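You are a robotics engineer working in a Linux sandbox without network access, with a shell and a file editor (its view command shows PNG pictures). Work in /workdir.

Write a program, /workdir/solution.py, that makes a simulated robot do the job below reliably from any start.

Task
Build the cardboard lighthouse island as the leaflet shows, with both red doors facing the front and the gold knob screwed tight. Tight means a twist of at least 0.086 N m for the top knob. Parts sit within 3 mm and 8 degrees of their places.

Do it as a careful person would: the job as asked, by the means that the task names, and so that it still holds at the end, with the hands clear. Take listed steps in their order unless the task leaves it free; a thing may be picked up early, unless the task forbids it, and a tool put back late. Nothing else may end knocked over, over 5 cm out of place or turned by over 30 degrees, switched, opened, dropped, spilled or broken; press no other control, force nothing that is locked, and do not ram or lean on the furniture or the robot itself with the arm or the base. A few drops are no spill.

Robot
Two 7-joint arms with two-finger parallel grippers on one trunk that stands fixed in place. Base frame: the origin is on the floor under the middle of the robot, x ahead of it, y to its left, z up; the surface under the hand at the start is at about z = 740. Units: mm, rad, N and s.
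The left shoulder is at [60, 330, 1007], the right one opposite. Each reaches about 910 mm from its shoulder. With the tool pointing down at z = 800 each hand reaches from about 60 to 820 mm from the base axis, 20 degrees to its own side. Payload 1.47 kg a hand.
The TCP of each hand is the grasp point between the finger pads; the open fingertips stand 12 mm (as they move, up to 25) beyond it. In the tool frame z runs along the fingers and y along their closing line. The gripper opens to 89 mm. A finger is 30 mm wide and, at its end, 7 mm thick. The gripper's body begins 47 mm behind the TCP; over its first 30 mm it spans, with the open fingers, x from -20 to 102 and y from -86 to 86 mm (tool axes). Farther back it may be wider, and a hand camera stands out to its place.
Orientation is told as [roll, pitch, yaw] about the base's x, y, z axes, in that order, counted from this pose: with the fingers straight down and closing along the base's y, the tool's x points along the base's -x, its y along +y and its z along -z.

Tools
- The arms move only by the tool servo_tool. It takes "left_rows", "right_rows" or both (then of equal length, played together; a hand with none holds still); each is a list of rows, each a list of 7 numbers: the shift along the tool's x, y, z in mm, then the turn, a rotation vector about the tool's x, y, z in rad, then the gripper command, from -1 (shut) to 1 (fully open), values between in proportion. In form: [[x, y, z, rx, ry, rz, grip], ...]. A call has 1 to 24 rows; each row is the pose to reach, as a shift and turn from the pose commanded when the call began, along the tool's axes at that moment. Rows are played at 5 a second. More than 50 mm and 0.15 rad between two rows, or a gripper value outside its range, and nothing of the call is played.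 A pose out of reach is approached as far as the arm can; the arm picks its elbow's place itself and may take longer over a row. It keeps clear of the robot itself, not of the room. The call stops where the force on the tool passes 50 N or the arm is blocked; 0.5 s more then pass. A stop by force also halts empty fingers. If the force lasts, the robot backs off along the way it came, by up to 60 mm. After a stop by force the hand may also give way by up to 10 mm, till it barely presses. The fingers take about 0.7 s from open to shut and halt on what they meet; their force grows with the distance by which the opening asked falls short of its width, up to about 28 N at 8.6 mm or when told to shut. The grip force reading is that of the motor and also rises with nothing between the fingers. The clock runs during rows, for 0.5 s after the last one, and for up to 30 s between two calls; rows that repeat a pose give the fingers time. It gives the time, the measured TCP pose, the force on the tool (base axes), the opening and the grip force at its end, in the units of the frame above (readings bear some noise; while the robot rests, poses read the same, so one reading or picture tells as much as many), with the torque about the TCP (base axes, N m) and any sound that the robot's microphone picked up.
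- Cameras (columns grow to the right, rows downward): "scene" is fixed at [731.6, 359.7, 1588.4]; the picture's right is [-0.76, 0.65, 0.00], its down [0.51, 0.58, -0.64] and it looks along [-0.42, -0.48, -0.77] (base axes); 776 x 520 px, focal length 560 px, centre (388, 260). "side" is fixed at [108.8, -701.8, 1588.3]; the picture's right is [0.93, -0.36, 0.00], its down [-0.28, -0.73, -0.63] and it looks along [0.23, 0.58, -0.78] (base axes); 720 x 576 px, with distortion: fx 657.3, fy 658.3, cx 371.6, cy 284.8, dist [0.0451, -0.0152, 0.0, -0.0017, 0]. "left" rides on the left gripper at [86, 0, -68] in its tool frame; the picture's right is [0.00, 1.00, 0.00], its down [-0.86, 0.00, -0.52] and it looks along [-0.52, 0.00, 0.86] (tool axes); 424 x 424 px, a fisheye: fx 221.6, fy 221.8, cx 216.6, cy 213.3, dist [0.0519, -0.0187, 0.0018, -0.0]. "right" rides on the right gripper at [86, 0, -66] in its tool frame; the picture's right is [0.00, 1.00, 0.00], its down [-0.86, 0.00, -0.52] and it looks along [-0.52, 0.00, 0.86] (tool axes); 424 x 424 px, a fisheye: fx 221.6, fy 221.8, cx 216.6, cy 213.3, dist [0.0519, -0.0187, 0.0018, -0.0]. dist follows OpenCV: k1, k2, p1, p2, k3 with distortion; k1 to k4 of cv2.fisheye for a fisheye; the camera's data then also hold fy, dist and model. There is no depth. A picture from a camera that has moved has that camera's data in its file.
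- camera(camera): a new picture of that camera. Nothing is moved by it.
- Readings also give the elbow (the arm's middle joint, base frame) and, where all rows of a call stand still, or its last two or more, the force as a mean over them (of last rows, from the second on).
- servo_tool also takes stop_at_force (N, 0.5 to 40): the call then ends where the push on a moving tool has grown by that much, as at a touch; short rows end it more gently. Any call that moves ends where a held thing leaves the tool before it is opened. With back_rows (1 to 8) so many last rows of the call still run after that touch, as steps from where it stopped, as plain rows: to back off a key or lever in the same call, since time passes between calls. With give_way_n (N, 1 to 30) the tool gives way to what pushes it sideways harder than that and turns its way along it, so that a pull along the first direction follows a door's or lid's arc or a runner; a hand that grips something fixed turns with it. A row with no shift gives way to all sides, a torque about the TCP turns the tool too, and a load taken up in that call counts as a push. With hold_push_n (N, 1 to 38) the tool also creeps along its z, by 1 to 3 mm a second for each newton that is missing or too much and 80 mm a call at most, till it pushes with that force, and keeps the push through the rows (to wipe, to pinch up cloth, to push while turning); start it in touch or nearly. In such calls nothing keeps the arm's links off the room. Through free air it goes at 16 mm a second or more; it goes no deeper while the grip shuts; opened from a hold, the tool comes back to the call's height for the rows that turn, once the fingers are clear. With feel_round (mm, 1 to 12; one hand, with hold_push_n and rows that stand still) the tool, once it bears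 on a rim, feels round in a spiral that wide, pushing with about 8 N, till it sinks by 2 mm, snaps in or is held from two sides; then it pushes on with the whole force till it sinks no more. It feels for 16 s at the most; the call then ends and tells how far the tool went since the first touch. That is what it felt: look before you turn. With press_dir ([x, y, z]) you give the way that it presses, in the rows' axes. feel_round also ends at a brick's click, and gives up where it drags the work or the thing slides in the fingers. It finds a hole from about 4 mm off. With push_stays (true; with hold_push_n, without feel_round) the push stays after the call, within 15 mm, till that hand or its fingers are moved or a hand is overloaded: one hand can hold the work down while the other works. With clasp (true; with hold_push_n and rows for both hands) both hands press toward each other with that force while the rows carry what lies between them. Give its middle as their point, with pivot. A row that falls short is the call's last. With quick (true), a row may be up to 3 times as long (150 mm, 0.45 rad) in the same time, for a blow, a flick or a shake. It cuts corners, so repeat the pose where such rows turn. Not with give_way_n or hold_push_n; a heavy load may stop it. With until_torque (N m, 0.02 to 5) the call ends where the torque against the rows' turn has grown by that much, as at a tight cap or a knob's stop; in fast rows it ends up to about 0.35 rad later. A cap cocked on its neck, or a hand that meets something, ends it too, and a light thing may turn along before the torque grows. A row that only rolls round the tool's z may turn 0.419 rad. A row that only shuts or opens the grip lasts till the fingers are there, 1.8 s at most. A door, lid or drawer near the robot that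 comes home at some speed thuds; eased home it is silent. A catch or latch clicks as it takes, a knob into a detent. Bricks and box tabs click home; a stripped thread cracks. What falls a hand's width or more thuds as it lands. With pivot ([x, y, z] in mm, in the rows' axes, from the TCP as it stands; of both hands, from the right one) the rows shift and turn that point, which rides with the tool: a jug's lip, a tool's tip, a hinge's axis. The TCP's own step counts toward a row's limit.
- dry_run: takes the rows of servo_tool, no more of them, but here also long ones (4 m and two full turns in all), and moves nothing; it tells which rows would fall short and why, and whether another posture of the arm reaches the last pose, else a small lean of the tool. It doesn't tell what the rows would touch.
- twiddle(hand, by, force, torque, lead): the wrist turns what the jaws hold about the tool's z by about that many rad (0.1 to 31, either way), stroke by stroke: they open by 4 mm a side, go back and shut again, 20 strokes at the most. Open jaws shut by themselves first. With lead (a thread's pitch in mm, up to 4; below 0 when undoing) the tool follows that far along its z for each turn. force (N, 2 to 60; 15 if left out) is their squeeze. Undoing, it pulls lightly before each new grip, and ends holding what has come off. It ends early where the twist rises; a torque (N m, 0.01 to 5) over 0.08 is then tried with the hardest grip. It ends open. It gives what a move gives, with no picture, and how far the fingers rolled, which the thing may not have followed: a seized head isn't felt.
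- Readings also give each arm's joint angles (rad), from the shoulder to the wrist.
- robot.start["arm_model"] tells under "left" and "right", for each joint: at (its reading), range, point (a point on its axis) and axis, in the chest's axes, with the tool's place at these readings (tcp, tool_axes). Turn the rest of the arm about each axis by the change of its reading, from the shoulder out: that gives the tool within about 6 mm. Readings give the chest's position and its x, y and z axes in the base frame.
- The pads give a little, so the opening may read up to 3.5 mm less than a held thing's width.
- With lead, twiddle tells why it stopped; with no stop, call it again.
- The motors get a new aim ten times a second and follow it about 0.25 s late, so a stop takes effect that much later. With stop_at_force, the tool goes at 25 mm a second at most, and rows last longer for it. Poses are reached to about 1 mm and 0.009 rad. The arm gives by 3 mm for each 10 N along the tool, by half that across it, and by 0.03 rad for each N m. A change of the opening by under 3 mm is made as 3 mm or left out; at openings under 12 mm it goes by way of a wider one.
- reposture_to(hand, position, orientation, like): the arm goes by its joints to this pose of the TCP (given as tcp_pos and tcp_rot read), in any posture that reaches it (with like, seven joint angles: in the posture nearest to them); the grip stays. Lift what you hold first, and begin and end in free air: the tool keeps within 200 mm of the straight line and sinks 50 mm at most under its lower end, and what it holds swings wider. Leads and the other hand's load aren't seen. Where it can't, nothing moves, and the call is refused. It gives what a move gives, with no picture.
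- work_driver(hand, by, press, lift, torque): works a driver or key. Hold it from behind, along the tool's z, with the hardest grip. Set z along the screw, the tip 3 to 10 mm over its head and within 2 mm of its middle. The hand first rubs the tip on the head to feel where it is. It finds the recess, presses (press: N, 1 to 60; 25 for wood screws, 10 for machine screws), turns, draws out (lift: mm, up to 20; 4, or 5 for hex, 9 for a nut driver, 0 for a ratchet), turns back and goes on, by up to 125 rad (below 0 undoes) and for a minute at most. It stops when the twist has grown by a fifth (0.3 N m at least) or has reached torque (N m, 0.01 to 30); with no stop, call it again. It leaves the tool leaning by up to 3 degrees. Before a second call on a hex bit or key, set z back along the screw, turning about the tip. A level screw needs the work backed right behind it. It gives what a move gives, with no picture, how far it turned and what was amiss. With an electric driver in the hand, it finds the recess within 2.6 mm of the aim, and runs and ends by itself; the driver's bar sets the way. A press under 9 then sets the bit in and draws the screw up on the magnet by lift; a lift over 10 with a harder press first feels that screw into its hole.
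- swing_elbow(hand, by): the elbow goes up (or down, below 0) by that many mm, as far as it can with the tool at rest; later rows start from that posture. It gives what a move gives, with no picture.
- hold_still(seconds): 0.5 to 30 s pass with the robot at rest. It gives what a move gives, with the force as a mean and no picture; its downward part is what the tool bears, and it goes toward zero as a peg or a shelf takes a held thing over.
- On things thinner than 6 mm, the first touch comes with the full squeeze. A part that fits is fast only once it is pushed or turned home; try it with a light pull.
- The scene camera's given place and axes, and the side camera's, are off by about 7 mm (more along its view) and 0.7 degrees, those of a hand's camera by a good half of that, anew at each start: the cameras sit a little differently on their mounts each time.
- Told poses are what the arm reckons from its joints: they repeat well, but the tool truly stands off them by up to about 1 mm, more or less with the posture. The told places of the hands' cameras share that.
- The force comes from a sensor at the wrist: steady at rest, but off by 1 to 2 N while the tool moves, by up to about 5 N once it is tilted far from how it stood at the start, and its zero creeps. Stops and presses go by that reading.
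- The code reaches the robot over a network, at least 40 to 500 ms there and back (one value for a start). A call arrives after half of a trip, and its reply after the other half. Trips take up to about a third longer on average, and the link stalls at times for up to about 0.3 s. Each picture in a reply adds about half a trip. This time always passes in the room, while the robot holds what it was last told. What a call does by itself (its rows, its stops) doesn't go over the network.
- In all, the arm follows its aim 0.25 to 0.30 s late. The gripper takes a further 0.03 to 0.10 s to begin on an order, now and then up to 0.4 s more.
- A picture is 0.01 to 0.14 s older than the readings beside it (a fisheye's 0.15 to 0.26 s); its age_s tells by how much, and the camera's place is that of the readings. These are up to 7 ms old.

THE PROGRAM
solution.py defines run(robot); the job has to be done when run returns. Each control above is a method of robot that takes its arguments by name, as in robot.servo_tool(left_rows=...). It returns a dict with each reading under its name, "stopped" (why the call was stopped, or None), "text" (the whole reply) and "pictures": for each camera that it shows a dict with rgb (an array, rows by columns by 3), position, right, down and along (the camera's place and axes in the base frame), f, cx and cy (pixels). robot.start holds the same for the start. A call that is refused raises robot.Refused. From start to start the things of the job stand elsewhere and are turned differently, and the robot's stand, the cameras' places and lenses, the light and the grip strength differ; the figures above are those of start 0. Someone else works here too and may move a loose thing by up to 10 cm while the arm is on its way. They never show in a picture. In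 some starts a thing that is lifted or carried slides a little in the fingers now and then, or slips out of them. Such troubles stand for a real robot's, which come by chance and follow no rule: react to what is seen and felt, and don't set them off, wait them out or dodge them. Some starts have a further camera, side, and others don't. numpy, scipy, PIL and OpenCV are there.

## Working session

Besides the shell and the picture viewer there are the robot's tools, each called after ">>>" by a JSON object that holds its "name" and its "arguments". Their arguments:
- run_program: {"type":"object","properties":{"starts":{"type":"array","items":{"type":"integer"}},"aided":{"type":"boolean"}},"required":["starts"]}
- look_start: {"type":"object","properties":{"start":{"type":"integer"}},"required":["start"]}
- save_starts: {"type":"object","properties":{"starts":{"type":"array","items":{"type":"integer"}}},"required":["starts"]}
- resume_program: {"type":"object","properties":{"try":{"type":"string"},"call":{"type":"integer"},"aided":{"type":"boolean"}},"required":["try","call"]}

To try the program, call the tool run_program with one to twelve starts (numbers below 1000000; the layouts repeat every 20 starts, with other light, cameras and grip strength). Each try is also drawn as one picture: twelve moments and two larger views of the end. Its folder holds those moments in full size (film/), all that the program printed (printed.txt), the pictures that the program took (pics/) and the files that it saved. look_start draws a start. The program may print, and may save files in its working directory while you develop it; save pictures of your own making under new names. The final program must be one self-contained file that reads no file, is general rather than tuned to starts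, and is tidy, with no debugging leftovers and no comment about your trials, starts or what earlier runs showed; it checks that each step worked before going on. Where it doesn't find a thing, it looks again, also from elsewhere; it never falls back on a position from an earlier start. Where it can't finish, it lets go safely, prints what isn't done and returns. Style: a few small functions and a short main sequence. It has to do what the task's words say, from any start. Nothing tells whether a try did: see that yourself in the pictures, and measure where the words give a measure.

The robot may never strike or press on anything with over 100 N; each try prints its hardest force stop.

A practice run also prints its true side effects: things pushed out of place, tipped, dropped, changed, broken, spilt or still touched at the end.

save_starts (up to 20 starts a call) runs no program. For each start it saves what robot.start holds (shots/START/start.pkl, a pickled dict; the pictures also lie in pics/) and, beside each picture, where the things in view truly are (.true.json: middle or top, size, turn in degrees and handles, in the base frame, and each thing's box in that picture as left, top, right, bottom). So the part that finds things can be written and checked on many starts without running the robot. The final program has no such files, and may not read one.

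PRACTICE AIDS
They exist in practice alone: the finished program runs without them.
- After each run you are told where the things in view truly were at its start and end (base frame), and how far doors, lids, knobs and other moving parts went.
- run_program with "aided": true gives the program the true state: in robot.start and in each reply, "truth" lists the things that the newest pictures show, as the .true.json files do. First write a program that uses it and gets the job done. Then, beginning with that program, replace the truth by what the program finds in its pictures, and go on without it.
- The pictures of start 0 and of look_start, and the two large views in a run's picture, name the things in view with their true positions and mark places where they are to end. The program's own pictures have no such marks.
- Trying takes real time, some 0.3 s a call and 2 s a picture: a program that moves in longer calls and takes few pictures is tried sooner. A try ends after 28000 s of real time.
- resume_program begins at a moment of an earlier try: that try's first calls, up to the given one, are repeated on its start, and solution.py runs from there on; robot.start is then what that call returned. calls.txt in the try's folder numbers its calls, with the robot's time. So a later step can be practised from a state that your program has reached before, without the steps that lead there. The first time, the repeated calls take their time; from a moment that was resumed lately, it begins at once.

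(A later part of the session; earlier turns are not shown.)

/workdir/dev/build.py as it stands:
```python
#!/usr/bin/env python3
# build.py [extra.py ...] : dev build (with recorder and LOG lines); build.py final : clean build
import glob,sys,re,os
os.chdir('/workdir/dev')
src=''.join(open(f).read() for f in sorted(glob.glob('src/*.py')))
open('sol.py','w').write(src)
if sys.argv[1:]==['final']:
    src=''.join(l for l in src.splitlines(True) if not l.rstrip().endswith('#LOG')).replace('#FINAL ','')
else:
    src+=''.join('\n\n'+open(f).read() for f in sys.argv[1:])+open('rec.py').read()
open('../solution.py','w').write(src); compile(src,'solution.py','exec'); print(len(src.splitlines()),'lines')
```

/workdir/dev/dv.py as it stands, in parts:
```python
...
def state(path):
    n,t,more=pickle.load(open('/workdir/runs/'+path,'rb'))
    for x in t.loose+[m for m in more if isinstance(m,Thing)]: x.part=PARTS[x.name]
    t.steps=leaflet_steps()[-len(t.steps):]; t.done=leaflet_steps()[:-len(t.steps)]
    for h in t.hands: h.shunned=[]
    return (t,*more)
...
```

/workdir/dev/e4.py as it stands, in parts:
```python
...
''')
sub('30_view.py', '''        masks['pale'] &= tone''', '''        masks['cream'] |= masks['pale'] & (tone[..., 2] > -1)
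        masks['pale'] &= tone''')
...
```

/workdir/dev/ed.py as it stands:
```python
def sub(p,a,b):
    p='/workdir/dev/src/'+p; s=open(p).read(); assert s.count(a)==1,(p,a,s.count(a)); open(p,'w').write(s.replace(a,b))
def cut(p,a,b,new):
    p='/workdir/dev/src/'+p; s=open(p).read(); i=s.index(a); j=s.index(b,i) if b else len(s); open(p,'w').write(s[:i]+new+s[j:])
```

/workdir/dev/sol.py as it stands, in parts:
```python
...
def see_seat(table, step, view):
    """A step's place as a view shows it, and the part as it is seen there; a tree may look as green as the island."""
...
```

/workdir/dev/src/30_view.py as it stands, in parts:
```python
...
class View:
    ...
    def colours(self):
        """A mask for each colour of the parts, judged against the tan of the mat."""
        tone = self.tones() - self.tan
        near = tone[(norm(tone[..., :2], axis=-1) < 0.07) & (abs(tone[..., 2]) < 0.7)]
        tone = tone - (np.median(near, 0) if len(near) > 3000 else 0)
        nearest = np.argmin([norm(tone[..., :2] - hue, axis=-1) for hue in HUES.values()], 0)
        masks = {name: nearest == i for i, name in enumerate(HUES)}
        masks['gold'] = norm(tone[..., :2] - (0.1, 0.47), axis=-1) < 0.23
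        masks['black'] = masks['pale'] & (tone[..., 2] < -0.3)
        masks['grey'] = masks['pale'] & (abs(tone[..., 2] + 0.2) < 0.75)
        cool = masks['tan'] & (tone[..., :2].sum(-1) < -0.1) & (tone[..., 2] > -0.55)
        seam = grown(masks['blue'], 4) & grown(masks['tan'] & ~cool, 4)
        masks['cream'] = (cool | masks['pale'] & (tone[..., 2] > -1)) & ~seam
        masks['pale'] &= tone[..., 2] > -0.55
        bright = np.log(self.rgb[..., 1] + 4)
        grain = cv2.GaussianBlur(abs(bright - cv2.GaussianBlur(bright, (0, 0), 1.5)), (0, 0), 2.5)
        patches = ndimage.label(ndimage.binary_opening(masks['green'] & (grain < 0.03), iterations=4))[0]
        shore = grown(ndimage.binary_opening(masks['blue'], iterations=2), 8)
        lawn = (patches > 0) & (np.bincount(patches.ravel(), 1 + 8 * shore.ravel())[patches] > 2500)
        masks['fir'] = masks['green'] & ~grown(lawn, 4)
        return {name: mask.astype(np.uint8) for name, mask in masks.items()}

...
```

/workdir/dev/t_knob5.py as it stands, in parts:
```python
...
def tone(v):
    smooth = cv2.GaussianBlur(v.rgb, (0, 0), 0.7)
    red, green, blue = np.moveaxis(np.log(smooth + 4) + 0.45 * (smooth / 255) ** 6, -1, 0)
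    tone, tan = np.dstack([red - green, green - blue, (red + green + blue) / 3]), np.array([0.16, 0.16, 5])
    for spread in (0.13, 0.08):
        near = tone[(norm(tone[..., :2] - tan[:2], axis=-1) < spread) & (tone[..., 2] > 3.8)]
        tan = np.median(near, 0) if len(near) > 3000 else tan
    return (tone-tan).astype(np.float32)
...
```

```bash
cd /workdir/dev; python3 - <<'E'
from ed import *
sub('30_view.py', "        masks['pale'] &= tone[..., 2] > -0.55\n", "        masks['pale'] = masks['pale'] & (tone[..., 2] > -0.55) | cool & (tone[..., 2] > 0.5)\n")
E
python3 build.py final; python3 lint.py; cat > t64.py <<'E'
from dv import *
t,views=state('044_start244/state_x.pkl')
for v,seat,pose in views: see_seat(t,t.steps[0],v)
E
python3 t64.py; cat src/10_geo.py src/60_plan.py
```

```text
1887 lines
big fit 25
big see_load 25
unused run
undefined set()
      board 0.84 n 825 [-0.33 -0.28 -0.55] [-2.64 -2.14 -0.93]
      seated 0.55 [ 0.62 -0.98  3.32] [-0.3   0.3  -0.28]
      board 0.79 n 817 [ 0.64  0.19 -0.18] [-1.95 -0.65  0.67]
      seated 0.44 [-0.61 -0.11  2.5 ] [-0.44  0.03  0.33]
      board 0.76 n 937 [-0.28 -0.27 -0.68] [-1.9   3.77  0.05]
      seated 0.66 [0.76 0.13 2.42] [-0.17  0.25 -0.19]
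      board 0.78 n 751 [-0.02  0.36 -0.18] [-1.08 -2.33  0.23]
      seated 0.55 [-0.25 -0.39  2.24] [-0.2  -0.41  0.78]
import collections
import contextlib
import functools
import itertools

import cv2
import numpy as np
from scipy import ndimage, optimize
from scipy.spatial import ConvexHull
from scipy.spatial.transform import Rotation

# ---------------------------------------------------------------- frames (4 x 4, mm)

DEG = np.pi / 180
norm = np.linalg.norm
inv = np.linalg.inv


def frame(shift=(0, 0, 0), turn=(0, 0, 0)):
    T = np.eye(4)
    T[:3, :3] = cv2.Rodrigues(np.array(turn, float))[0]
    T[:3, 3] = shift
    return T


def spin(angle):
    return frame(turn=(0, 0, angle))


def up(height):
    return frame((0, 0, height))


def apply(T, points):
    return np.asarray(points) @ T[:3, :3].T + T[:3, 3]


def turn_of(T):
    return Rotation.from_matrix(T[:3, :3]).as_rotvec()


def yaw_of(T):
    return np.arctan2(T[1, 0], T[0, 0])


def tilt_of(T):
    return np.arccos(np.clip(T[2, 2], -1, 1))


def wrap(angle):
    return (angle + np.pi) % (2 * np.pi) - np.pi


def unit(v):
    return v / np.maximum(norm(v, axis=-1, keepdims=True), 1e-9)


def turn_between(a, b):
    """The shortest turn, as a rotation vector, from one direction to another."""
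    axis = np.cross(a, b)
    return unit(axis + (1e-9, 0, 0)) * np.arctan2(norm(axis), np.dot(a, b))


def grid(xs, ys, z, step):
    x, y = np.meshgrid(np.arange(*xs, step), np.arange(*ys, step), indexing='ij')
    return np.dstack([x, y, np.full(x.shape, float(z))])


DOWN = frame(turn=(0, np.pi, 0))

# ---------------------------------------------------------------- shapes


class Solid:
    """A convex body, kept as its faces' planes and its edges."""

    def __init__(self, corners):
        hull = ConvexHull(corners)
        self.corners, self.triangles = hull.points[hull.vertices], hull.points[hull.simplices]
        areas = norm(np.cross(*np.diff(self.triangles, axis=1).swapaxes(0, 1)), axis=1)
        self.middle = np.average(self.triangles.mean(1), 0, areas)
        self.radius = norm(self.corners - self.middle, axis=1).max()
        self.planes = hull.equations[np.unique(hull.equations.round(4), axis=0, return_index=True)[1]]
        face, k = np.nonzero(hull.neighbors > np.arange(len(hull.neighbors))[:, None])
        sides = hull.equations[np.stack([face, hull.neighbors[face, k]], 1)]
        ends = hull.points[np.stack([hull.simplices[face, (k + 1) % 3], hull.simplices[face, (k + 2) % 3]], 1)]
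        cosine = (sides[:, 0, :3] * sides[:, 1, :3]).sum(1)
        real = cosine < 0.99999
        self.ends, self.sides, self.sharp = ends[real], sides[real], cosine[real] < 0.5

    def edges_seen(self, eye):
        facing = self.sides @ np.append(eye, 1) > 0
        return self.ends[(facing[:, 0] != facing[:, 1]) | (facing[:, 0] & self.sharp)]

    def hides(self, points, eye):
        """Which points have this body between them and the eye."""
        rays = eye - points
        along = np.clip(((self.middle - points) * rays).sum(1) / (rays * rays).sum(1), 0, 1)
        near = norm(points + along[:, None] * rays - self.middle, axis=1) < self.radius
        depth = points[near] @ self.planes[:, :3].T + self.planes[:, 3] + 0.05
        rate = rays[near] @ self.planes[:, :3].T
        crossing = -depth / np.where(abs(rate) < 1e-9, 1e-9, rate)
        enter = np.where(rate < -1e-9, crossing, 0).max(1, initial=0)
        near[near] = enter < np.where(rate >= -1e-9, crossing, 1).min(1, initial=1)
        return near

    def depth(self, points):
        """How deep the points lie inside; below zero outside."""
        return -(points @ self.planes[:, :3].T + self.planes[:, 3]).max(1)

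    def surface(self, spacing):
        count = int(2 * self.radius / spacing) + 1
        mix = np.array([(i, j, count - i - j) for i in range(count + 1) for j in range(count + 1 - i)]) / count
        points = (mix @ self.triangles).reshape(-1, 3)
        return np.vstack([self.corners, points[np.unique((points / spacing).round(), axis=0, return_index=True)[1]]])

    def top(self, pose, points, wider=0):
        """The height of the posed body's upper surface over the points' x and y; -inf beside it."""
        planes = self.planes @ inv(pose)
        planes[:, 3] -= wider * norm(planes[:, :2], axis=1)
        rise = np.where(abs(planes[:, 2]) < 1e-6, 1e-6, planes[:, 2])
        heights = -(points[..., :2] @ planes[:, :2].T + planes[:, 3]) / rise
        top = heights[..., rise > 0].min(-1)
        return np.where(top >= heights[..., rise < 0].max(-1), top, -np.inf)


def ring(radius, z, at=(0, 0), count=36):
    angles = np.arange(count) * 2 * np.pi / count
    radius *= 2 / (1 + np.cos(np.pi / count))
    return np.c_[at[0] + radius * np.cos(angles), at[1] + radius * np.sin(angles), np.full(count, float(z))]


def turned(profile, at=(0, 0)):
    """A round body from (diameter, z) pairs."""
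    count = 36 if max(d for d, _ in profile) > 12 else 16
    return Solid(np.vstack([ring(d / 2, z, at, count) for d, z in profile]))


def disc(diameter, bottom, top, at=(0, 0)):
    return turned([(diameter, bottom), (diameter, top)], at)


def prism(polygon, bottom, top):
    return Solid([(x, y, z) for x, y in polygon for z in (bottom, top)])


def box(xs, ys, zs):
    return prism([(x, y) for x in xs for y in ys], *zs)


class Shape:
    """Solids and the rims of the holes (x, y, z, diameter) in their tops."""

    def __init__(self, solids, holes=()):
        self.solids, self.holes = solids, holes
        self.corners = np.vstack([s.corners for s in solids])
        self.middle = (self.corners.min(0) + self.corners.max(0)) / 2
        rims = [ring(d / 2, z, (x, y), 16) for x, y, z, d in holes]
        self.rims = [np.stack([r, np.roll(r, 1, 0)], 1) for r in rims]

    def points(self):
        return np.vstack([solid.surface(5) for solid in self.solids])

    def joined(self, other, pose):
        """This shape with another that stands upright in it."""
        holes = [(*apply(pose, hole[:3]), hole[3]) for hole in other.holes]
        return Shape(self.solids + [Solid(apply(pose, s.corners)) for s in other.solids], [*self.holes, *holes])

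    def hides(self, points, eye):
        return np.any([s.hides(points, eye) for s in self.solids], 0)

    def outline(self, eye, spacing):
        """Evenly spaced points on the edges that the eye sees, and the edges' directions."""
        ends = np.vstack([s.edges_seen(eye) for s in self.solids] + self.rims)
        lengths = norm(ends[:, 1] - ends[:, 0], axis=1)
        total = np.cumsum(lengths)
        marks = np.arange(spacing / 2, total[-1], spacing)
        i = np.searchsorted(total, marks)
        directions = (ends[i, 1] - ends[i, 0]) / lengths[i, None]
        points = ends[i, 1] - directions * (total[i] - marks)[:, None]
        seen = ~self.hides(points, eye)
        return points[seen], directions[seen]


# ---------------------------------------------------------------- room for the hand, and grasps

MARGINS, TIGHTNESS = (2, 4, 8, 14), np.array([3, 1.2, 0.3, 0])
DEPTHS = -2, -0.7, 0.3, 1.3, 2.5, 4, 5.5, 7
NEIGHBOURHOOD = grid((-50, 51), (-50, 51), 0, 10).reshape(-1, 3)


class Room:
    """The heights of all that stands on the table, widened by each of the margins."""

    def __init__(self, board, bodies):
        cells = grid((-100, 1100), (-750, 750), 0, 2)
        heights = np.full(cells.shape[:2], board[2, 3] + TABLE, np.float32)
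        for shape, pose in bodies:
            for solid in shape.solids:
                i, j = self.cells(apply(pose, solid.corners))
                window = np.s_[max(i.min() - 2, 0):i.max() + 3, max(j.min() - 2, 0):j.max() + 3]
                heights[window] = np.maximum(heights[window], solid.top(pose, cells[window], 1))
        discs = [cv2.getStructuringElement(cv2.MORPH_ELLIPSE, (margin + 1, margin + 1)) for margin in MARGINS]
        self.heights = np.dstack([cv2.dilate(heights, kernel) for kernel in discs])

    @staticmethod
    def cells(points):
        return np.clip((points[:, :2] + (101, 751)) // 2, 0, (599, 749)).astype(int).T

    def over(self, points):
        """The heights at the points' x and y, for each margin."""
        return self.heights[tuple(self.cells(points))]

    def crowding(self, place):
        """By how much things stand higher than a place, on average, within a hand's width of it."""
        return (self.over(place + NEIGHBOURHOOD)[:, -1] - place[2]).clip(0).mean()

    def rise(self, hand, tool, points):
        """For each margin, how far the tool has to rise for these points of it to be clear."""
        spare = np.where(points[:, 2] < -45, 8, 2)
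        points = np.vstack([apply(tool, points) - spare[:, None] * (0, 0, 1), hand.wrist_points(tool)])
        return (self.over(points) - points[:, 2:]).max(0)


@functools.lru_cache(None)
def grasps(name, by_stem):
    """(cost, the tool's pose in the part's frame, width) of each way to hold a part."""
    part, found = PARTS[name], []
    grips = [(0, 16, yaw, 6) for yaw in range(0, 360 // part.turns, 15)] if by_stem else part.grips
    for bottom, top, yaw, width in grips:
        tip, facing = fingertip(width), frame((0, 0, (bottom + top) / 2), (0, 0, yaw * DEG))
        lines = apply(facing, [[(x, 0, z * (top - bottom)) for z in np.linspace(-0.5, 0.5, 40)] for x in (0, -3, 3)])
        for pitch, aside, deep in itertools.product([*range(-120, 121, 15), -8, 8], (0, -9, 9, -16, 16), DEPTHS):
            grasp = facing @ DOWN @ frame(turn=(0, pitch * DEG, 0)) @ frame((aside, 0, deep - tip))
            x, _, z = apply(inv(grasp), lines).T
            held = np.mean((abs(x) < 14) & (z < tip), 0) * (top - bottom)
            cost = 0.2 * max(12 - held[0], 0) - 0.01 * held[0] + 0.08 * (held[0] - held.min()) + 0.04 * abs(aside)
            awkward = 1.5 * (grasp[2, 0] < 0) + 3 * abs(grasp[2, 2] - 0.45) - 0.1 * min(deep, 3) if by_stem else 0
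            hides_axis = grasp[:2, 0] @ part.middle[:2] > 1 and not by_stem
            if held[0] > 3.5:
                found.append((cost + awkward + 1.5 * hides_axis, grasp, width))
    return found


def fits_hand(part, grasp, width):
    """Whether the part and the slightly open hand are clear of each other."""
    of_hand, of_part = apply(grasp, hand_points(round(width + 3))), apply(inv(grasp), part.points)
    return (all(solid.depth(of_hand).max() < 0 for solid in part.solids)
            and all(solid.depth(of_part).max() < 0 for solid in fingers(round(width + 3))))


def lean_cost(tools):
    lean = np.arccos(np.clip(-tools[..., 2, 2], -1, 1))
    return np.where(lean < 63 * DEG, 0.7 * (lean / (30 * DEG)) ** 2, np.inf)


def best_pose(hand, room, tools, width, may_rise, headroom):
    """(cost, tool) of the best among the tool's poses. It may stop short by may_rise and needs headroom above."""
    best, points = (np.inf, None), hand_points(round(width), round(width + GAP))
    for cost, tool in zip(lean_cost(tools), tools):
        if cost < best[0] and abs(hand.wound(tool) - np.pi) < 152 * DEG and hand.overreach(up(headroom) @ tool) < 0:
            rise = room.rise(hand, tool, points).clip(0)
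            cost += np.where(rise <= may_rise, TIGHTNESS + 0.025 * rise, np.inf).min()
            cost += 0.03 * abs(hand.wound(tool) - np.pi)
            cost += sum(norm((tool - bad)[:2, 3]) < 30 and norm(turn_of(inv(bad) @ tool)) < 0.4 for bad in hand.shunned)
            if cost < best[0]:
                best = cost, tool
    return best


def alike(name, pose, flipped_too=False):
    """The poses in which a part looks the same as in this one."""
    part = PARTS[name]
    count = 1 if part.door else part.turns
    sides = [pose, pose @ part.flip] if flipped_too and part.plain and not part.door else [pose]
    return np.array([side @ spin(2 * np.pi * i / count) for side in sides for i in range(count)])


def seat_limits(step):
    """How far above its place a part may be left to slide down its peg, and the headroom needed."""
    return max(step.caught - 12, 0), step.stroke + 35


class Plan:
    """A hand's best grasp to take a part from a source pose and to set it at a step's seat; one may be left out.

    suits is a further test of the grasp and its width."""

    def __init__(self, hand, room, step, source=None, seat=None, suits=None):
        by_stem = seat is None and bool(suits and PARTS[step.name].stem)
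        ends = [] if source is None else [(alike(step.name, source, flipped_too=True), 2.6 * by_stem, 60)]
        ends += [] if seat is None else [(alike(step.name, seat), *seat_limits(step))]
        options = [(cost, cost + sum(lean_cost(end[0] @ grasp).min() for end in ends), grasp, width)
                   for cost, grasp, width in grasps(step.name, by_stem)]
        self.hand, self.cost, self.grasp, self.width, self.take, unsuited = hand, 12, None, 0, None, []
        for cost, bound, grasp, width in sorted(options, key=lambda option: option[1]):
            if bound >= self.cost:
                break
            if any(np.allclose(inv(grasp)[:2], inv(other)[:2]) for other in unsuited):
                continue
            tools = []
            for poses, may_rise, headroom in ends:
                if cost < self.cost:
                    more, tool = best_pose(hand, room, poses @ grasp, width, may_rise, headroom)
                    cost, tools = cost + more, tools + [tool]
            if cost < self.cost and fits_hand(PARTS[step.name], grasp, width):
                if not suits or suits(grasp, width):
                    self.cost, self.grasp, self.width, self.take = cost, grasp, width, tools[0]
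                else:
                    unsuited.append(grasp)

    def __bool__(self):
        return self.take is not None


def hands_apart(between, giver_width, taker_width):
    """Whether the taker's way in to a pose in the giver's frame and the giver's way out are clear of each other."""
    solids = fingers(round(giver_width + GAP)) + [PALM] + BEHIND_PALM
    points = hand_points(round(taker_width + GAP))
    margins = np.where(points[:, 2] < -45, 12, 2.5)
    poses = [up(out) @ between @ up(-back) for out, back in ((0, 0), (0, 25), (20, 0))]
    return all((solid.depth(apply(T, points)) < -margins).all() for T in poses for solid in solids)


def plan_meeting(table, giver, held, held_width, grasp, width):
    """The giver's pose that offers the next part, held by one grasp, and the taker's pose for another; or None.

    The hands meet above the tower's height, well in from the table's edge."""
    options, taker, load = [], table.other(giver), Thing(table.steps[0].name, inv(held))
    place = table.site[:3, 3] * (1, 0, 1) + (-85, 0, 320)
    for between in alike(load.name, load.pose) @ grasp:
        for lean, yaw in itertools.product((30, 45, 60, 72), range(0, 360, 30)):
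            offer = frame(turn=(-giver.side * lean * DEG, 0, 0)) @ tool_at((0, 0, 0), yaw * DEG)
            offer[:3, 3] = place - apply(offer, load.middle)
            take = offer @ between
            if take[1, 2] * taker.side < -0.3 and take[2, 2] < -0.4 and taker.overreach(take @ up(-70)) < 0:
                twists = np.array([giver.wound(offer), taker.wound(take)]) - np.pi
                cost = (lean * DEG) ** 2 + norm(split_lean(take)[1]) ** 2 + 0.3 * twists @ twists
                options += [(cost, offer, between)] if max(abs(twists)) < 120 * DEG else []
    for _, offer, between in sorted(options, key=lambda option: option[0])[:60]:
        if hands_apart(between, held_width, width):
            return offer, offer @ between
    return None
```

```bash
cd /workdir/dev; cp -r src src_045; cp ../solution.py solution_045.py; grep -n "LOG\|pickle\|open(" ../solution.py; tail -32 ../solution.py
```

```text
    for hand in table.hands:
        hand.goal, hand.shunned = None, []
    for attempt in range(24):
        try:
            if last:
                recover(table, last, attempt)
            while len(table.done) <= done:
                do_step(table, table.steps[0], attempt)
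            return
        except Trouble as trouble:
            print(f'Trouble with the {table.steps[0].name}: {trouble}.')
            last = trouble
    raise last


def give_up(table, trouble):
    print(f'Stopping: {trouble}. Not done:', ', '.join(step.name for step in table.steps) or 'clearing the hands')
    if table.site is not None:
        with contextlib.suppress(Trouble):
            clear_hands(table, keep_load=False)


def run(robot):
    table = Table(robot)
    try:
        table.begin()
        while table.steps:
            advance(table)
        clear_hands(table, keep_load=False)
        print('The lighthouse island is built.')
    except Exception as trouble:
        give_up(table, trouble)
```

>>> {"name": "run_program", "arguments": {"starts": [300,301,302,303,304,305,306,307,308,309,310,311]}}

```text
start 300: the program ran to its end; ended at 1497 s after 641 calls; force stops 0; side effects: none; picture: runs/046_start300/film.png
truly, at the start (base frame, mm): tower foot middle [355.0, 90.0, 759.0], turned -20.0 degrees; large white drum middle [440.0, 185.0, 757.0], turned -90.0 degrees; large red drum middle [270.0, -295.0, 757.0], turned -90.0 degrees; middle white drum middle [419.0, -294.0, 757.0], turned 101.0 degrees; middle red drum middle [251.0, 89.0, 757.0], turned -180.0 degrees; small white drum middle [352.0, 223.0, 757.0], turned -13.0 degrees; small red drum middle [379.0, -376.0, 757.0], turned 125.0 degrees; gallery disc middle [270.0, 185.0, 755.0], turned -90.0 degrees; lantern drum middle [267.0, -434.0, 759.0], turned -111.0 degrees; tower roof middle [440.0, 85.0, 757.0], turned -90.0 degrees; cottage middle [341.0, -289.0, 761.0], turned -92.0 degrees; cottage roof middle [443.0, -432.0, 757.0], turned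 -75.0 degrees; chimney pot middle [497.0, 188.0, 757.0], turned -171.0 degrees; chimney pot middle [237.0, -217.0, 757.0], turned -67.0 degrees; fir tree middle [525.0, -300.0, 783.0], turned -90.0 degrees; fir tree middle [609.0, -406.0, 777.0], turned 12.0 degrees
truly, at the end (base frame, mm): tower foot middle [448.0, -44.0, 791.0], turned -91.0 degrees; large white drum middle [448.0, -44.0, 809.0], turned -110.0 degrees; large red drum middle [448.0, -44.0, 825.0], turned -12.0 degrees; middle white drum middle [448.0, -44.0, 841.0], turned 166.0 degrees; middle red drum middle [448.0, -44.0, 857.0], turned -178.0 degrees; small white drum middle [448.0, -44.0, 873.0], turned -29.0 degrees; small red drum middle [448.0, -44.0, 889.0], turned 149.0 degrees; gallery disc middle [448.0, -44.0, 903.0], turned -98.0 degrees; lantern drum middle [448.0, -44.0, 919.0], turned -80.0 degrees; tower roof middle [448.0, -44.0, 937.0], turned -109.0 degrees; cottage middle [469.0, -142.0, 793.0], turned -91.0 degrees; cottage roof middle [469.0, -142.0, 813.0], turned -91.0 degrees; chimney pot middle [469.0, -157.0, 829.0], turned 157.0 degrees; chimney pot middle [469.0, -127.0, 829.0], turned 175.0 degrees; fir tree middle [392.0, -87.0, 797.0], turned -141.0 degrees; fir tree middle [411.0, -141.0, 797.0], turned 31.0 degrees
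Trouble with the large white drum: the fingers did not close on the large white drum.
Trouble with the large white drum: the large white drum is no longer where it was.
Trouble with the sail: the holder comes along.
Trouble with the sail: the holder comes along.
The lighthouse island is built.

start 301: the program ran to its end; ended at 1340 s after 549 calls; force stops 0; side effects: none; picture: runs/046_start301/film.png
truly, at the start (base frame, mm): tower foot middle [555.0, 90.0, 759.0], turned -20.0 degrees; large white drum middle [633.0, 227.0, 757.0], turned 21.0 degrees; large red drum middle [479.0, -328.0, 757.0], turned -77.0 degrees; middle white drum middle [663.0, -317.0, 757.0], turned 89.0 degrees; middle red drum middle [455.0, 95.0, 757.0], turned 35.0 degrees; small white drum middle [560.0, 221.0, 757.0], turned -16.0 degrees; small red drum middle [473.0, -473.0, 754.0], turned 3.0 degrees; gallery disc middle [449.0, 185.0, 755.0], turned 135.0 degrees; lantern drum middle [445.0, -419.0, 759.0], turned 167.0 degrees; tower roof middle [640.0, 85.0, 757.0], turned -90.0 degrees; cottage middle [546.0, -320.0, 761.0], turned 7.0 degrees; cottage roof middle [611.0, -445.0, 757.0], turned 94.0 degrees; chimney pot middle [758.0, 154.0, 757.0], turned -58.0 degrees; chimney pot middle [450.0, -213.0, 757.0], turned -2.0 degrees; fir tree middle [794.0, -354.0, 777.0], turned 5.0 degrees; fir tree middle [799.0, -430.0, 777.0], turned -163.0 degrees
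truly, at the end (base frame, mm): tower foot middle [647.0, -39.0, 791.0], turned -91.0 degrees; large white drum middle [647.0, -38.0, 809.0], turned 3.0 degrees; large red drum middle [647.0, -38.0, 825.0], turned -1.0 degrees; middle white drum middle [647.0, -39.0, 841.0], turned 123.0 degrees; middle red drum middle [647.0, -39.0, 857.0], turned -5.0 degrees; small white drum middle [648.0, -39.0, 873.0], turned -34.0 degrees; small red drum middle [647.0, -38.0, 889.0], turned 108.0 degrees; gallery disc middle [648.0, -39.0, 903.0], turned 127.0 degrees; lantern drum middle [647.0, -39.0, 919.0], turned -165.0 degrees; tower roof middle [648.0, -39.0, 937.0], turned -106.0 degrees; cottage middle [669.0, -137.0, 793.0], turned -90.0 degrees; cottage roof middle [669.0, -137.0, 813.0], turned 90.0 degrees; chimney pot middle [669.0, -152.0, 829.0], turned -144.0 degrees; chimney pot middle [669.0, -122.0, 829.0], turned -63.0 degrees; fir tree middle [591.0, -83.0, 797.0], turned 42.0 degrees; fir tree middle [611.0, -136.0, 797.0], turned -121.0 degrees
Trouble with the buoy: the buoy is no longer where it was.
Trouble with the cottage: the cottage is no longer where it was.
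Trouble with the chimney pot: the chimney pot cannot be set as it is held.
The lighthouse island is built.

start 302: the program ran to its end; ended at 1163 s after 511 calls; force stops 0; side effects: none; picture: runs/046_start302/film.png
truly, at the start (base frame, mm): tower foot middle [455.0, 190.0, 759.0], turned -20.0 degrees; large white drum middle [519.0, 332.0, 757.0], turned -45.0 degrees; large red drum middle [332.0, -38.0, 757.0], turned 107.0 degrees; middle white drum middle [552.0, -218.0, 757.0], turned -161.0 degrees; middle red drum middle [352.0, 165.0, 757.0], turned 19.0 degrees; small white drum middle [436.0, 311.0, 757.0], turned -58.0 degrees; small red drum middle [424.0, -300.0, 757.0], turned -15.0 degrees; gallery disc middle [370.0, 285.0, 755.0], turned -90.0 degrees; lantern drum middle [314.0, -258.0, 759.0], turned -131.0 degrees; tower roof middle [540.0, 185.0, 757.0], turned -90.0 degrees; cottage middle [454.0, -226.0, 761.0], turned -154.0 degrees; cottage roof middle [524.0, -330.0, 757.0], turned 46.0 degrees; chimney pot middle [645.0, 276.0, 757.0], turned 147.0 degrees; chimney pot middle [403.0, -77.0, 757.0], turned 75.0 degrees; fir tree middle [625.0, -200.0, 783.0], turned -90.0 degrees; fir tree middle [370.0, -284.0, 777.0], turned -23.0 degrees
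truly, at the end (base frame, mm): tower foot middle [543.0, 63.0, 791.0], turned -88.0 degrees; large white drum middle [544.0, 62.0, 809.0], turned -71.0 degrees; large red drum middle [544.0, 62.0, 825.0], turned 139.0 degrees; middle white drum middle [544.0, 63.0, 841.0], turned -62.0 degrees; middle red drum middle [544.0, 63.0, 857.0], turned -42.0 degrees; small white drum middle [544.0, 63.0, 873.0], turned -88.0 degrees; small red drum middle [544.0, 62.0, 889.0], turned -16.0 degrees; gallery disc middle [544.0, 63.0, 903.0], turned -134.0 degrees; lantern drum middle [544.0, 63.0, 919.0], turned -58.0 degrees; tower roof middle [543.0, 63.0, 937.0], turned -105.0 degrees; cottage middle [569.0, -35.0, 793.0], turned -88.0 degrees; cottage roof middle [569.0, -34.0, 813.0], turned -88.0 degrees; chimney pot middle [569.0, -50.0, 829.0], turned 114.0 degrees; chimney pot middle [568.0, -19.0, 829.0], turned 170.0 degrees; fir tree middle [489.0, 18.0, 797.0], turned -137.0 degrees; fir tree middle [510.0, -36.0, 797.0], turned -17.0 degrees
Trouble with the gallery disc: the gallery disc lies wrongly in the fingers.
The lighthouse island is built.

start 303: the program ran to its end; ended at 1192 s after 536 calls; force stops 0; side effects: none; picture: runs/046_start303/film.png
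truly, at the start (base frame, mm): tower foot middle [405.0, 140.0, 759.0], turned -20.0 degrees; large white drum middle [468.0, 255.0, 757.0], turned -95.0 degrees; large red drum middle [283.0, -238.0, 757.0], turned -137.0 degrees; middle white drum middle [476.0, -268.0, 757.0], turned 163.0 degrees; middle red drum middle [320.0, 162.0, 757.0], turned -15.0 degrees; small white drum middle [305.0, 91.0, 757.0], turned 78.0 degrees; small red drum middle [370.0, -414.0, 757.0], turned -139.0 degrees; gallery disc middle [552.0, 278.0, 755.0], turned -76.0 degrees; lantern drum middle [400.0, -333.0, 759.0], turned -86.0 degrees; tower roof middle [490.0, 135.0, 757.0], turned -90.0 degrees; cottage middle [399.0, -224.0, 761.0], turned 114.0 degrees; cottage roof middle [661.0, -400.0, 757.0], turned -22.0 degrees; chimney pot middle [588.0, 220.0, 757.0], turned 116.0 degrees; chimney pot middle [348.0, -179.0, 757.0], turned 165.0 degrees; fir tree middle [481.0, -201.0, 765.0], turned -29.0 degrees; fir tree middle [465.0, -418.0, 768.0], turned 17.0 degrees
truly, at the end (base frame, mm): tower foot middle [497.0, 10.0, 791.0], turned -92.0 degrees; large white drum middle [497.0, 10.0, 809.0], turned -113.0 degrees; large red drum middle [497.0, 10.0, 825.0], turned -81.0 degrees; middle white drum middle [497.0, 10.0, 841.0], turned 168.0 degrees; middle red drum middle [497.0, 10.0, 857.0], turned -15.0 degrees; small white drum middle [497.0, 10.0, 873.0], turned 90.0 degrees; small red drum middle [497.0, 10.0, 889.0], turned -76.0 degrees; gallery disc middle [497.0, 10.0, 903.0], turned -105.0 degrees; lantern drum middle [497.0, 10.0, 919.0], turned -41.0 degrees; tower roof middle [497.0, 10.0, 937.0], turned -95.0 degrees; cottage middle [517.0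, -89.0, 793.0], turned -92.0 degrees; cottage roof middle [517.0, -89.0, 813.0], turned -92.0 degrees; chimney pot middle [516.0, -103.0, 829.0], turned 60.0 degrees; chimney pot middle [517.0, -74.0, 829.0], turned -103.0 degrees; fir tree middle [440.0, -32.0, 797.0], turned 130.0 degrees; fir tree middle [458.0, -87.0, 797.0], turned 49.0 degrees
The lighthouse island is built.

start 304: the program ran to its end; ended at 1232 s after 490 calls; force stops 0; side effects: none; picture: runs/046_start304/film.png
truly, at the start (base frame, mm): tower foot middle [467.0, 208.0, 759.0], turned 162.0 degrees; large white drum middle [512.0, 314.0, 757.0], turned 74.0 degrees; large red drum middle [353.0, -166.0, 757.0], turned -58.0 degrees; middle white drum middle [373.0, -68.0, 757.0], turned -85.0 degrees; middle red drum middle [378.0, 154.0, 757.0], turned 120.0 degrees; small white drum middle [662.0, 265.0, 757.0], turned -7.0 degrees; small red drum middle [325.0, -375.0, 753.0], turned 34.0 degrees; gallery disc middle [388.0, 311.0, 755.0], turned -17.0 degrees; lantern drum middle [436.0, -298.0, 759.0], turned 84.0 degrees; tower roof middle [540.0, 185.0, 757.0], turned -90.0 degrees; cottage middle [455.0, -227.0, 761.0], turned 2.0 degrees; cottage roof middle [565.0, -261.0, 757.0], turned 178.0 degrees; chimney pot middle [593.0, 324.0, 757.0], turned -6.0 degrees; chimney pot middle [640.0, -78.0, 757.0], turned 121.0 degrees; fir tree middle [699.0, -246.0, 777.0], turned -168.0 degrees; fir tree middle [717.0, -341.0, 777.0], turned -7.0 degrees
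truly, at the end (base frame, mm): tower foot middle [543.0, 60.0, 791.0], turned -89.0 degrees; large white drum middle [543.0, 61.0, 809.0], turned 43.0 degrees; large red drum middle [543.0, 61.0, 825.0], turned -73.0 degrees; middle white drum middle [543.0, 61.0, 841.0], turned -56.0 degrees; middle red drum middle [544.0, 60.0, 857.0], turned 66.0 degrees; small white drum middle [544.0, 61.0, 873.0], turned -17.0 degrees; small red drum middle [544.0, 60.0, 889.0], turned 161.0 degrees; gallery disc middle [544.0, 61.0, 903.0], turned -46.0 degrees; lantern drum middle [544.0, 61.0, 919.0], turned 116.0 degrees; tower roof middle [544.0, 61.0, 937.0], turned -105.0 degrees; cottage middle [568.0, -36.0, 793.0], turned -89.0 degrees; cottage roof middle [567.0, -37.0, 813.0], turned 91.0 degrees; chimney pot middle [568.0, -52.0, 829.0], turned -44.0 degrees; chimney pot middle [567.0, -22.0, 829.0], turned -152.0 degrees; fir tree middle [489.0, 16.0, 797.0], turned 78.0 degrees; fir tree middle [509.0, -38.0, 797.0], turned 24.0 degrees
The lighthouse island is built.

start 305: the program ran to its end; ended at 1186 s after 502 calls; force stops 0; side effects: none; picture: runs/046_start305/film.png
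truly, at the start (base frame, mm): tower foot middle [327.0, 69.0, 759.0], turned -162.0 degrees; large white drum middle [452.0, 211.0, 757.0], turned 93.0 degrees; large red drum middle [245.0, -280.0, 757.0], turned 101.0 degrees; middle white drum middle [439.0, -318.0, 757.0], turned 94.0 degrees; middle red drum middle [250.0, 72.0, 757.0], turned 21.0 degrees; small white drum middle [377.0, 199.0, 757.0], turned -22.0 degrees; small red drum middle [441.0, -460.0, 757.0], turned -180.0 degrees; gallery disc middle [248.0, 177.0, 755.0], turned 64.0 degrees; lantern drum middle [215.0, -404.0, 759.0], turned -64.0 degrees; tower roof middle [440.0, 85.0, 757.0], turned -90.0 degrees; cottage middle [327.0, -301.0, 761.0], turned 69.0 degrees; cottage roof middle [440.0, -395.0, 757.0], turned -75.0 degrees; chimney pot middle [465.0, 130.0, 757.0], turned 64.0 degrees; chimney pot middle [277.0, -221.0, 757.0], turned 93.0 degrees; fir tree middle [220.0, -211.0, 777.0], turned 28.0 degrees; fir tree middle [337.0, -522.0, 756.0], turned -81.0 degrees
truly, at the end (base frame, mm): tower foot middle [448.0, -43.0, 791.0], turned -91.0 degrees; large white drum middle [448.0, -43.0, 809.0], turned 62.0 degrees; large red drum middle [448.0, -43.0, 825.0], turned 129.0 degrees; middle white drum middle [449.0, -43.0, 841.0], turned -145.0 degrees; middle red drum middle [448.0, -43.0, 857.0], turned 10.0 degrees; small white drum middle [449.0, -43.0, 873.0], turned -47.0 degrees; small red drum middle [449.0, -43.0, 889.0], turned 0.0 degrees; gallery disc middle [448.0, -43.0, 903.0], turned 60.0 degrees; lantern drum middle [449.0, -43.0, 919.0], turned 35.0 degrees; tower roof middle [448.0, -43.0, 937.0], turned -165.0 degrees; cottage middle [469.0, -141.0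, 793.0], turned -91.0 degrees; cottage roof middle [469.0, -142.0, 813.0], turned -91.0 degrees; chimney pot middle [469.0, -157.0, 829.0], turned 21.0 degrees; chimney pot middle [469.0, -127.0, 829.0], turned 36.0 degrees; fir tree middle [392.0, -86.0, 797.0], turned 151.0 degrees; fir tree middle [411.0, -141.0, 797.0], turned -177.0 degrees
The lighthouse island is built.

start 306: the program ran to its end; ended at 1244 s after 489 calls; force stops 0; side effects: none; picture: runs/046_start306/film.png
truly, at the start (base frame, mm): tower foot middle [555.0, 140.0, 759.0], turned -20.0 degrees; large white drum middle [650.0, 214.0, 757.0], turned 152.0 degrees; large red drum middle [460.0, -212.0, 757.0], turned -78.0 degrees; middle white drum middle [642.0, -279.0, 757.0], turned 68.0 degrees; middle red drum middle [459.0, 167.0, 757.0], turned 48.0 degrees; small white drum middle [574.0, 232.0, 757.0], turned -152.0 degrees; small red drum middle [445.0, -391.0, 757.0], turned 117.0 degrees; gallery disc middle [480.0, 268.0, 755.0], turned 127.0 degrees; lantern drum middle [541.0, -406.0, 759.0], turned -154.0 degrees; tower roof middle [640.0, 135.0, 757.0], turned -90.0 degrees; cottage middle [573.0, -272.0, 761.0], turned 56.0 degrees; cottage roof middle [625.0, -413.0, 757.0], turned -41.0 degrees; chimney pot middle [741.0, 285.0, 757.0], turned 156.0 degrees; chimney pot middle [443.0, -149.0, 757.0], turned 19.0 degrees; fir tree middle [497.0, -288.0, 777.0], turned 56.0 degrees; fir tree middle [812.0, -376.0, 777.0], turned -115.0 degrees
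truly, at the end (base frame, mm): tower foot middle [647.0, 8.0, 791.0], turned -90.0 degrees; large white drum middle [647.0, 8.0, 809.0], turned 132.0 degrees; large red drum middle [647.0, 8.0, 825.0], turned 77.0 degrees; middle white drum middle [647.0, 8.0, 841.0], turned 76.0 degrees; middle red drum middle [647.0, 8.0, 857.0], turned -12.0 degrees; small white drum middle [647.0, 8.0, 873.0], turned -165.0 degrees; small red drum middle [647.0, 8.0, 889.0], turned 173.0 degrees; gallery disc middle [647.0, 8.0, 903.0], turned 109.0 degrees; lantern drum middle [647.0, 8.0, 919.0], turned -122.0 degrees; tower roof middle [647.0, 8.0, 937.0], turned -105.0 degrees; cottage middle [668.0, -91.0, 793.0], turned -90.0 degrees; cottage roof middle [668.0, -91.0, 813.0], turned -90.0 degrees; chimney pot middle [668.0, -105.0, 829.0], turned 120.0 degrees; chimney pot middle [668.0, -76.0, 829.0], turned -35.0 degrees; fir tree middle [590.0, -36.0, 797.0], turned -55.0 degrees; fir tree middle [610.0, -90.0, 797.0], turned -88.0 degrees
The lighthouse island is built.

start 307: the program ran to its end; ended at 1185 s after 470 calls; force stops 0; side effects: none; picture: runs/046_start307/film.png
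truly, at the start (base frame, mm): tower foot middle [465.0, 118.0, 759.0], turned -171.0 degrees; large white drum middle [523.0, 210.0, 757.0], turned -64.0 degrees; large red drum middle [345.0, -254.0, 757.0], turned -7.0 degrees; middle white drum middle [548.0, -234.0, 757.0], turned 83.0 degrees; middle red drum middle [385.0, 79.0, 757.0], turned 16.0 degrees; small white drum middle [544.0, 129.0, 757.0], turned 126.0 degrees; small red drum middle [418.0, -361.0, 757.0], turned 176.0 degrees; gallery disc middle [370.0, 235.0, 755.0], turned -90.0 degrees; lantern drum middle [494.0, -377.0, 759.0], turned -28.0 degrees; tower roof middle [621.0, 275.0, 757.0], turned 111.0 degrees; cottage middle [438.0, -219.0, 761.0], turned 20.0 degrees; cottage roof middle [696.0, -350.0, 757.0], turned -47.0 degrees; chimney pot middle [382.0, 287.0, 757.0], turned -92.0 degrees; chimney pot middle [640.0, -207.0, 757.0], turned 32.0 degrees; fir tree middle [539.0, -297.0, 777.0], turned 112.0 degrees; fir tree middle [625.0, -305.0, 783.0], turned -90.0 degrees
truly, at the end (base frame, mm): tower foot middle [545.0, 10.0, 791.0], turned -89.0 degrees; large white drum middle [545.0, 10.0, 809.0], turned -77.0 degrees; large red drum middle [544.0, 9.0, 825.0], turned 90.0 degrees; middle white drum middle [545.0, 9.0, 841.0], turned 141.0 degrees; middle red drum middle [545.0, 9.0, 857.0], turned -28.0 degrees; small white drum middle [545.0, 9.0, 873.0], turned 116.0 degrees; small red drum middle [545.0, 9.0, 889.0], turned -75.0 degrees; gallery disc middle [545.0, 10.0, 903.0], turned -39.0 degrees; lantern drum middle [545.0, 9.0, 919.0], turned 15.0 degrees; tower roof middle [545.0, 9.0, 937.0], turned 77.0 degrees; cottage middle [568.0, -88.0, 793.0],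 turned -90.0 degrees; cottage roof middle [567.0, -88.0, 813.0], turned -90.0 degrees; chimney pot middle [568.0, -104.0, 829.0], turned -134.0 degrees; chimney pot middle [567.0, -73.0, 829.0], turned -10.0 degrees; fir tree middle [489.0, -35.0, 797.0], turned 23.0 degrees; fir tree middle [509.0, -88.0, 797.0], turned -76.0 degrees
The lighthouse island is built.

start 308: the program ran to its end; ended at 1210 s after 481 calls; force stops 0; side effects: none; picture: runs/046_start308/film.png
truly, at the start (base frame, mm): tower foot middle [475.0, 230.0, 759.0], turned 21.0 degrees; large white drum middle [512.0, 338.0, 757.0], turned -96.0 degrees; large red drum middle [278.0, -54.0, 757.0], turned -140.0 degrees; middle white drum middle [313.0, -225.0, 757.0], turned -86.0 degrees; middle red drum middle [320.0, 185.0, 757.0], turned -90.0 degrees; small white drum middle [600.0, 334.0, 757.0], turned 15.0 degrees; small red drum middle [394.0, -374.0, 754.0], turned 164.0 degrees; gallery disc middle [309.0, 278.0, 755.0], turned 158.0 degrees; lantern drum middle [330.0, -364.0, 759.0], turned -64.0 degrees; tower roof middle [412.0, 319.0, 757.0], turned -48.0 degrees; cottage middle [415.0, -193.0, 761.0], turned -116.0 degrees; cottage roof middle [511.0, -277.0, 757.0], turned -66.0 degrees; chimney pot middle [466.0, 162.0, 757.0], turned -52.0 degrees; chimney pot middle [287.0, -127.0, 757.0], turned -134.0 degrees; fir tree middle [577.0, -164.0, 777.0], turned 9.0 degrees; fir tree middle [433.0, -272.0, 777.0], turned -2.0 degrees
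truly, at the end (base frame, mm): tower foot middle [497.0, 59.0, 791.0], turned -90.0 degrees; large white drum middle [497.0, 59.0, 809.0], turned -121.0 degrees; large red drum middle [497.0, 59.0, 825.0], turned -88.0 degrees; middle white drum middle [497.0, 59.0, 841.0], turned -31.0 degrees; middle red drum middle [497.0, 59.0, 857.0], turned -96.0 degrees; small white drum middle [497.0, 59.0, 873.0], turned -33.0 degrees; small red drum middle [497.0, 59.0, 889.0], turned 118.0 degrees; gallery disc middle [497.0, 59.0, 903.0], turned 146.0 degrees; lantern drum middle [497.0, 59.0, 919.0], turned -18.0 degrees; tower roof middle [497.0, 59.0, 937.0], turned -95.0 degrees; cottage middle [519.0, -39.0, 793.0], turned -90.0 degrees; cottage roof middle [519.0, -39.0, 813.0], turned 90.0 degrees; chimney pot middle [519.0, -24.0, 829.0], turned -167.0 degrees; chimney pot middle [519.0, -54.0, 829.0], turned 140.0 degrees; fir tree middle [441.0, 15.0, 797.0], turned 90.0 degrees; fir tree middle [461.0, -39.0, 797.0], turned 4.0 degrees
The lighthouse island is built.

start 309: the program ran to its end; ended at 1407 s after 583 calls; force stops 0; side effects: none; picture: runs/046_start309/film.png
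truly, at the start (base frame, mm): tower foot middle [397.0, 97.0, 759.0], turned -98.0 degrees; large white drum middle [499.0, 103.0, 757.0], turned -176.0 degrees; large red drum middle [295.0, -330.0, 757.0], turned -179.0 degrees; middle white drum middle [490.0, -345.0, 757.0], turned -90.0 degrees; middle red drum middle [320.0, 35.0, 757.0], turned -90.0 degrees; small white drum middle [562.0, 181.0, 757.0], turned 121.0 degrees; small red drum middle [377.0, -478.0, 757.0], turned 106.0 degrees; gallery disc middle [442.0, 179.0, 755.0], turned -111.0 degrees; lantern drum middle [280.0, -513.0, 759.0], turned -85.0 degrees; tower roof middle [362.0, 178.0, 757.0], turned 89.0 degrees; cottage middle [391.0, -325.0, 761.0], turned 140.0 degrees; cottage roof middle [430.0, -409.0, 757.0], turned 169.0 degrees; chimney pot middle [330.0, -14.0, 757.0], turned 74.0 degrees; chimney pot middle [346.0, -261.0, 757.0], turned -14.0 degrees; fir tree middle [575.0, -350.0, 783.0], turned -90.0 degrees; fir tree middle [307.0, -454.0, 777.0], turned -174.0 degrees
truly, at the end (base frame, mm): tower foot middle [498.0, -91.0, 791.0], turned -91.0 degrees; large white drum middle [498.0, -91.0, 809.0], turned 179.0 degrees; large red drum middle [498.0, -91.0, 825.0], turned -155.0 degrees; middle white drum middle [498.0, -91.0, 841.0], turned -59.0 degrees; middle red drum middle [498.0, -91.0, 857.0], turned -119.0 degrees; small white drum middle [498.0, -91.0, 873.0], turned 90.0 degrees; small red drum middle [498.0, -91.0, 889.0], turned -115.0 degrees; gallery disc middle [497.0, -91.0, 903.0], turned -127.0 degrees; lantern drum middle [498.0, -91.0, 919.0], turned -76.0 degrees; tower roof middle [497.0, -90.0, 937.0], turned 59.0 degrees; cottage middle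 [519.0, -189.0, 793.0], turned -91.0 degrees; cottage roof middle [518.0, -189.0, 813.0], turned 90.0 degrees; chimney pot middle [518.0, -204.0, 829.0], turned -47.0 degrees; chimney pot middle [518.0, -174.0, 829.0], turned -70.0 degrees; fir tree middle [441.0, -135.0, 797.0], turned -141.0 degrees; fir tree middle [460.0, -188.0, 797.0], turned -133.0 degrees
Trouble with the middle red drum: the middle red drum lies wrongly in the fingers.
Trouble with the middle red drum: the middle red drum is no longer where it was.
Trouble with the lantern drum: the lantern drum slipped out.
Trouble with the boat: the boat slipped out.
The lighthouse island is built.

start 310: the program ran to its end; ended at 1518 s after 599 calls; force stops 0; side effects: none; picture: runs/046_start310/film.png
truly, at the start (base frame, mm): tower foot middle [344.0, 215.0, 759.0], turned 40.0 degrees; large white drum middle [366.0, 88.0, 757.0], turned 79.0 degrees; large red drum middle [232.0, -287.0, 757.0], turned -110.0 degrees; middle white drum middle [439.0, -295.0, 757.0], turned -90.0 degrees; middle red drum middle [271.0, 117.0, 757.0], turned 0.0 degrees; small white drum middle [252.0, 36.0, 757.0], turned 151.0 degrees; small red drum middle [255.0, -381.0, 757.0], turned -63.0 degrees; gallery disc middle [249.0, 210.0, 755.0], turned -116.0 degrees; lantern drum middle [288.0, -443.0, 759.0], turned 166.0 degrees; tower roof middle [440.0, 85.0, 757.0], turned -90.0 degrees; cottage middle [367.0, -299.0, 761.0], turned -23.0 degrees; cottage roof middle [424.0, -459.0, 757.0], turned 101.0 degrees; chimney pot middle [539.0, 148.0, 757.0], turned 104.0 degrees; chimney pot middle [264.0, -225.0, 757.0], turned -24.0 degrees; fir tree middle [477.0, -290.0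, 767.0], turned -59.0 degrees; fir tree middle [587.0, -381.0, 777.0], turned -93.0 degrees
truly, at the end (base frame, mm): tower foot middle [447.0, -44.0, 791.0], turned -90.0 degrees; large white drum middle [447.0, -43.0, 809.0], turned 78.0 degrees; large red drum middle [447.0, -44.0, 825.0], turned -131.0 degrees; middle white drum middle [447.0, -43.0, 841.0], turned -16.0 degrees; middle red drum middle [447.0, -43.0, 857.0], turned -41.0 degrees; small white drum middle [447.0, -43.0, 873.0], turned 158.0 degrees; small red drum middle [447.0, -43.0, 889.0], turned -15.0 degrees; gallery disc middle [447.0, -43.0, 903.0], turned -121.0 degrees; lantern drum middle [447.0, -43.0, 919.0], turned -139.0 degrees; tower roof middle [447.0, -43.0, 937.0], turned -103.0 degrees; cottage middle [470.0, -141.0, 793.0], turned -90.0 degrees; cottage roof middle [470.0, -141.0, 813.0], turned 90.0 degrees; chimney pot middle [470.0, -156.0, 829.0], turned 21.0 degrees; chimney pot middle [470.0, -126.0, 829.0], turned -89.0 degrees; fir tree middle [390.0, -89.0, 797.0], turned -112.0 degrees; fir tree middle [412.0, -141.0, 797.0], turned 170.0 degrees
Trouble with the gold knob: the gold knob slipped out.
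Trouble with the boat: the boat is no longer where it was.
Trouble with the fir tree: the fir tree is no longer where it was.
The lighthouse island is built.

start 311: the program ran to its end; ended at 1537 s after 618 calls; force stops 0; side effects: none; picture: runs/046_start311/film.png
truly, at the start (base frame, mm): tower foot middle [418.0, 287.0, 759.0], turned -99.0 degrees; large white drum middle [490.0, 335.0, 757.0], turned -90.0 degrees; large red drum middle [279.0, -180.0, 757.0], turned -57.0 degrees; middle white drum middle [490.0, -145.0, 757.0], turned -90.0 degrees; middle red drum middle [315.0, 225.0, 757.0], turned 90.0 degrees; small white drum middle [422.0, 367.0, 757.0], turned -13.0 degrees; small red drum middle [380.0, -221.0, 757.0], turned -138.0 degrees; gallery disc middle [328.0, 347.0, 755.0], turned 135.0 degrees; lantern drum middle [409.0, -328.0, 755.0], turned 32.0 degrees; tower roof middle [551.0, 226.0, 757.0], turned 77.0 degrees; cottage middle [405.0, -150.0, 761.0], turned -110.0 degrees; cottage roof middle [290.0, -323.0, 755.0], turned -105.0 degrees; chimney pot middle [593.0, 141.0, 757.0], turned -81.0 degrees; chimney pot middle [350.0, -52.0, 757.0], turned -86.0 degrees; fir tree middle [584.0, -34.0, 765.0], turned 14.0 degrees; fir tree middle [529.0, -371.0, 756.0], turned -5.0 degrees
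truly, at the end (base frame, mm): tower foot middle [497.0, 110.0, 791.0], turned -89.0 degrees; large white drum middle [497.0, 111.0, 809.0], turned -112.0 degrees; large red drum middle [497.0, 110.0, 825.0], turned -5.0 degrees; middle white drum middle [497.0, 110.0, 841.0], turned -26.0 degrees; middle red drum middle [497.0, 110.0, 857.0], turned 23.0 degrees; small white drum middle [497.0, 110.0, 873.0], turned -43.0 degrees; small red drum middle [497.0, 111.0, 889.0], turned -89.0 degrees; gallery disc middle [498.0, 110.0, 903.0], turned 95.0 degrees; lantern drum middle [498.0, 110.0, 919.0], turned 160.0 degrees; tower roof middle [498.0, 110.0, 937.0], turned 84.0 degrees; cottage middle [521.0, 12.0, 793.0], turned -90.0 degrees; cottage roof middle [520.0, 13.0, 813.0], turned -90.0 degrees; chimney pot middle [520.0, 27.0, 829.0], turned 104.0 degrees; chimney pot middle [520.0, -2.0, 829.0], turned -1.0 degrees; fir tree middle [442.0, 66.0, 797.0], turned 32.0 degrees; fir tree middle [462.0, 12.0, 797.0], turned 123.0 degrees
Trouble with the gold knob: the gold knob slipped out.
Trouble with the gold knob: the gold knob had to be put down for a better grip.
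Trouble with the gold knob: the gold knob is no longer where it was.
Trouble with the gold knob: the gold knob had to be put down for a better grip.
The lighthouse island is built.
```

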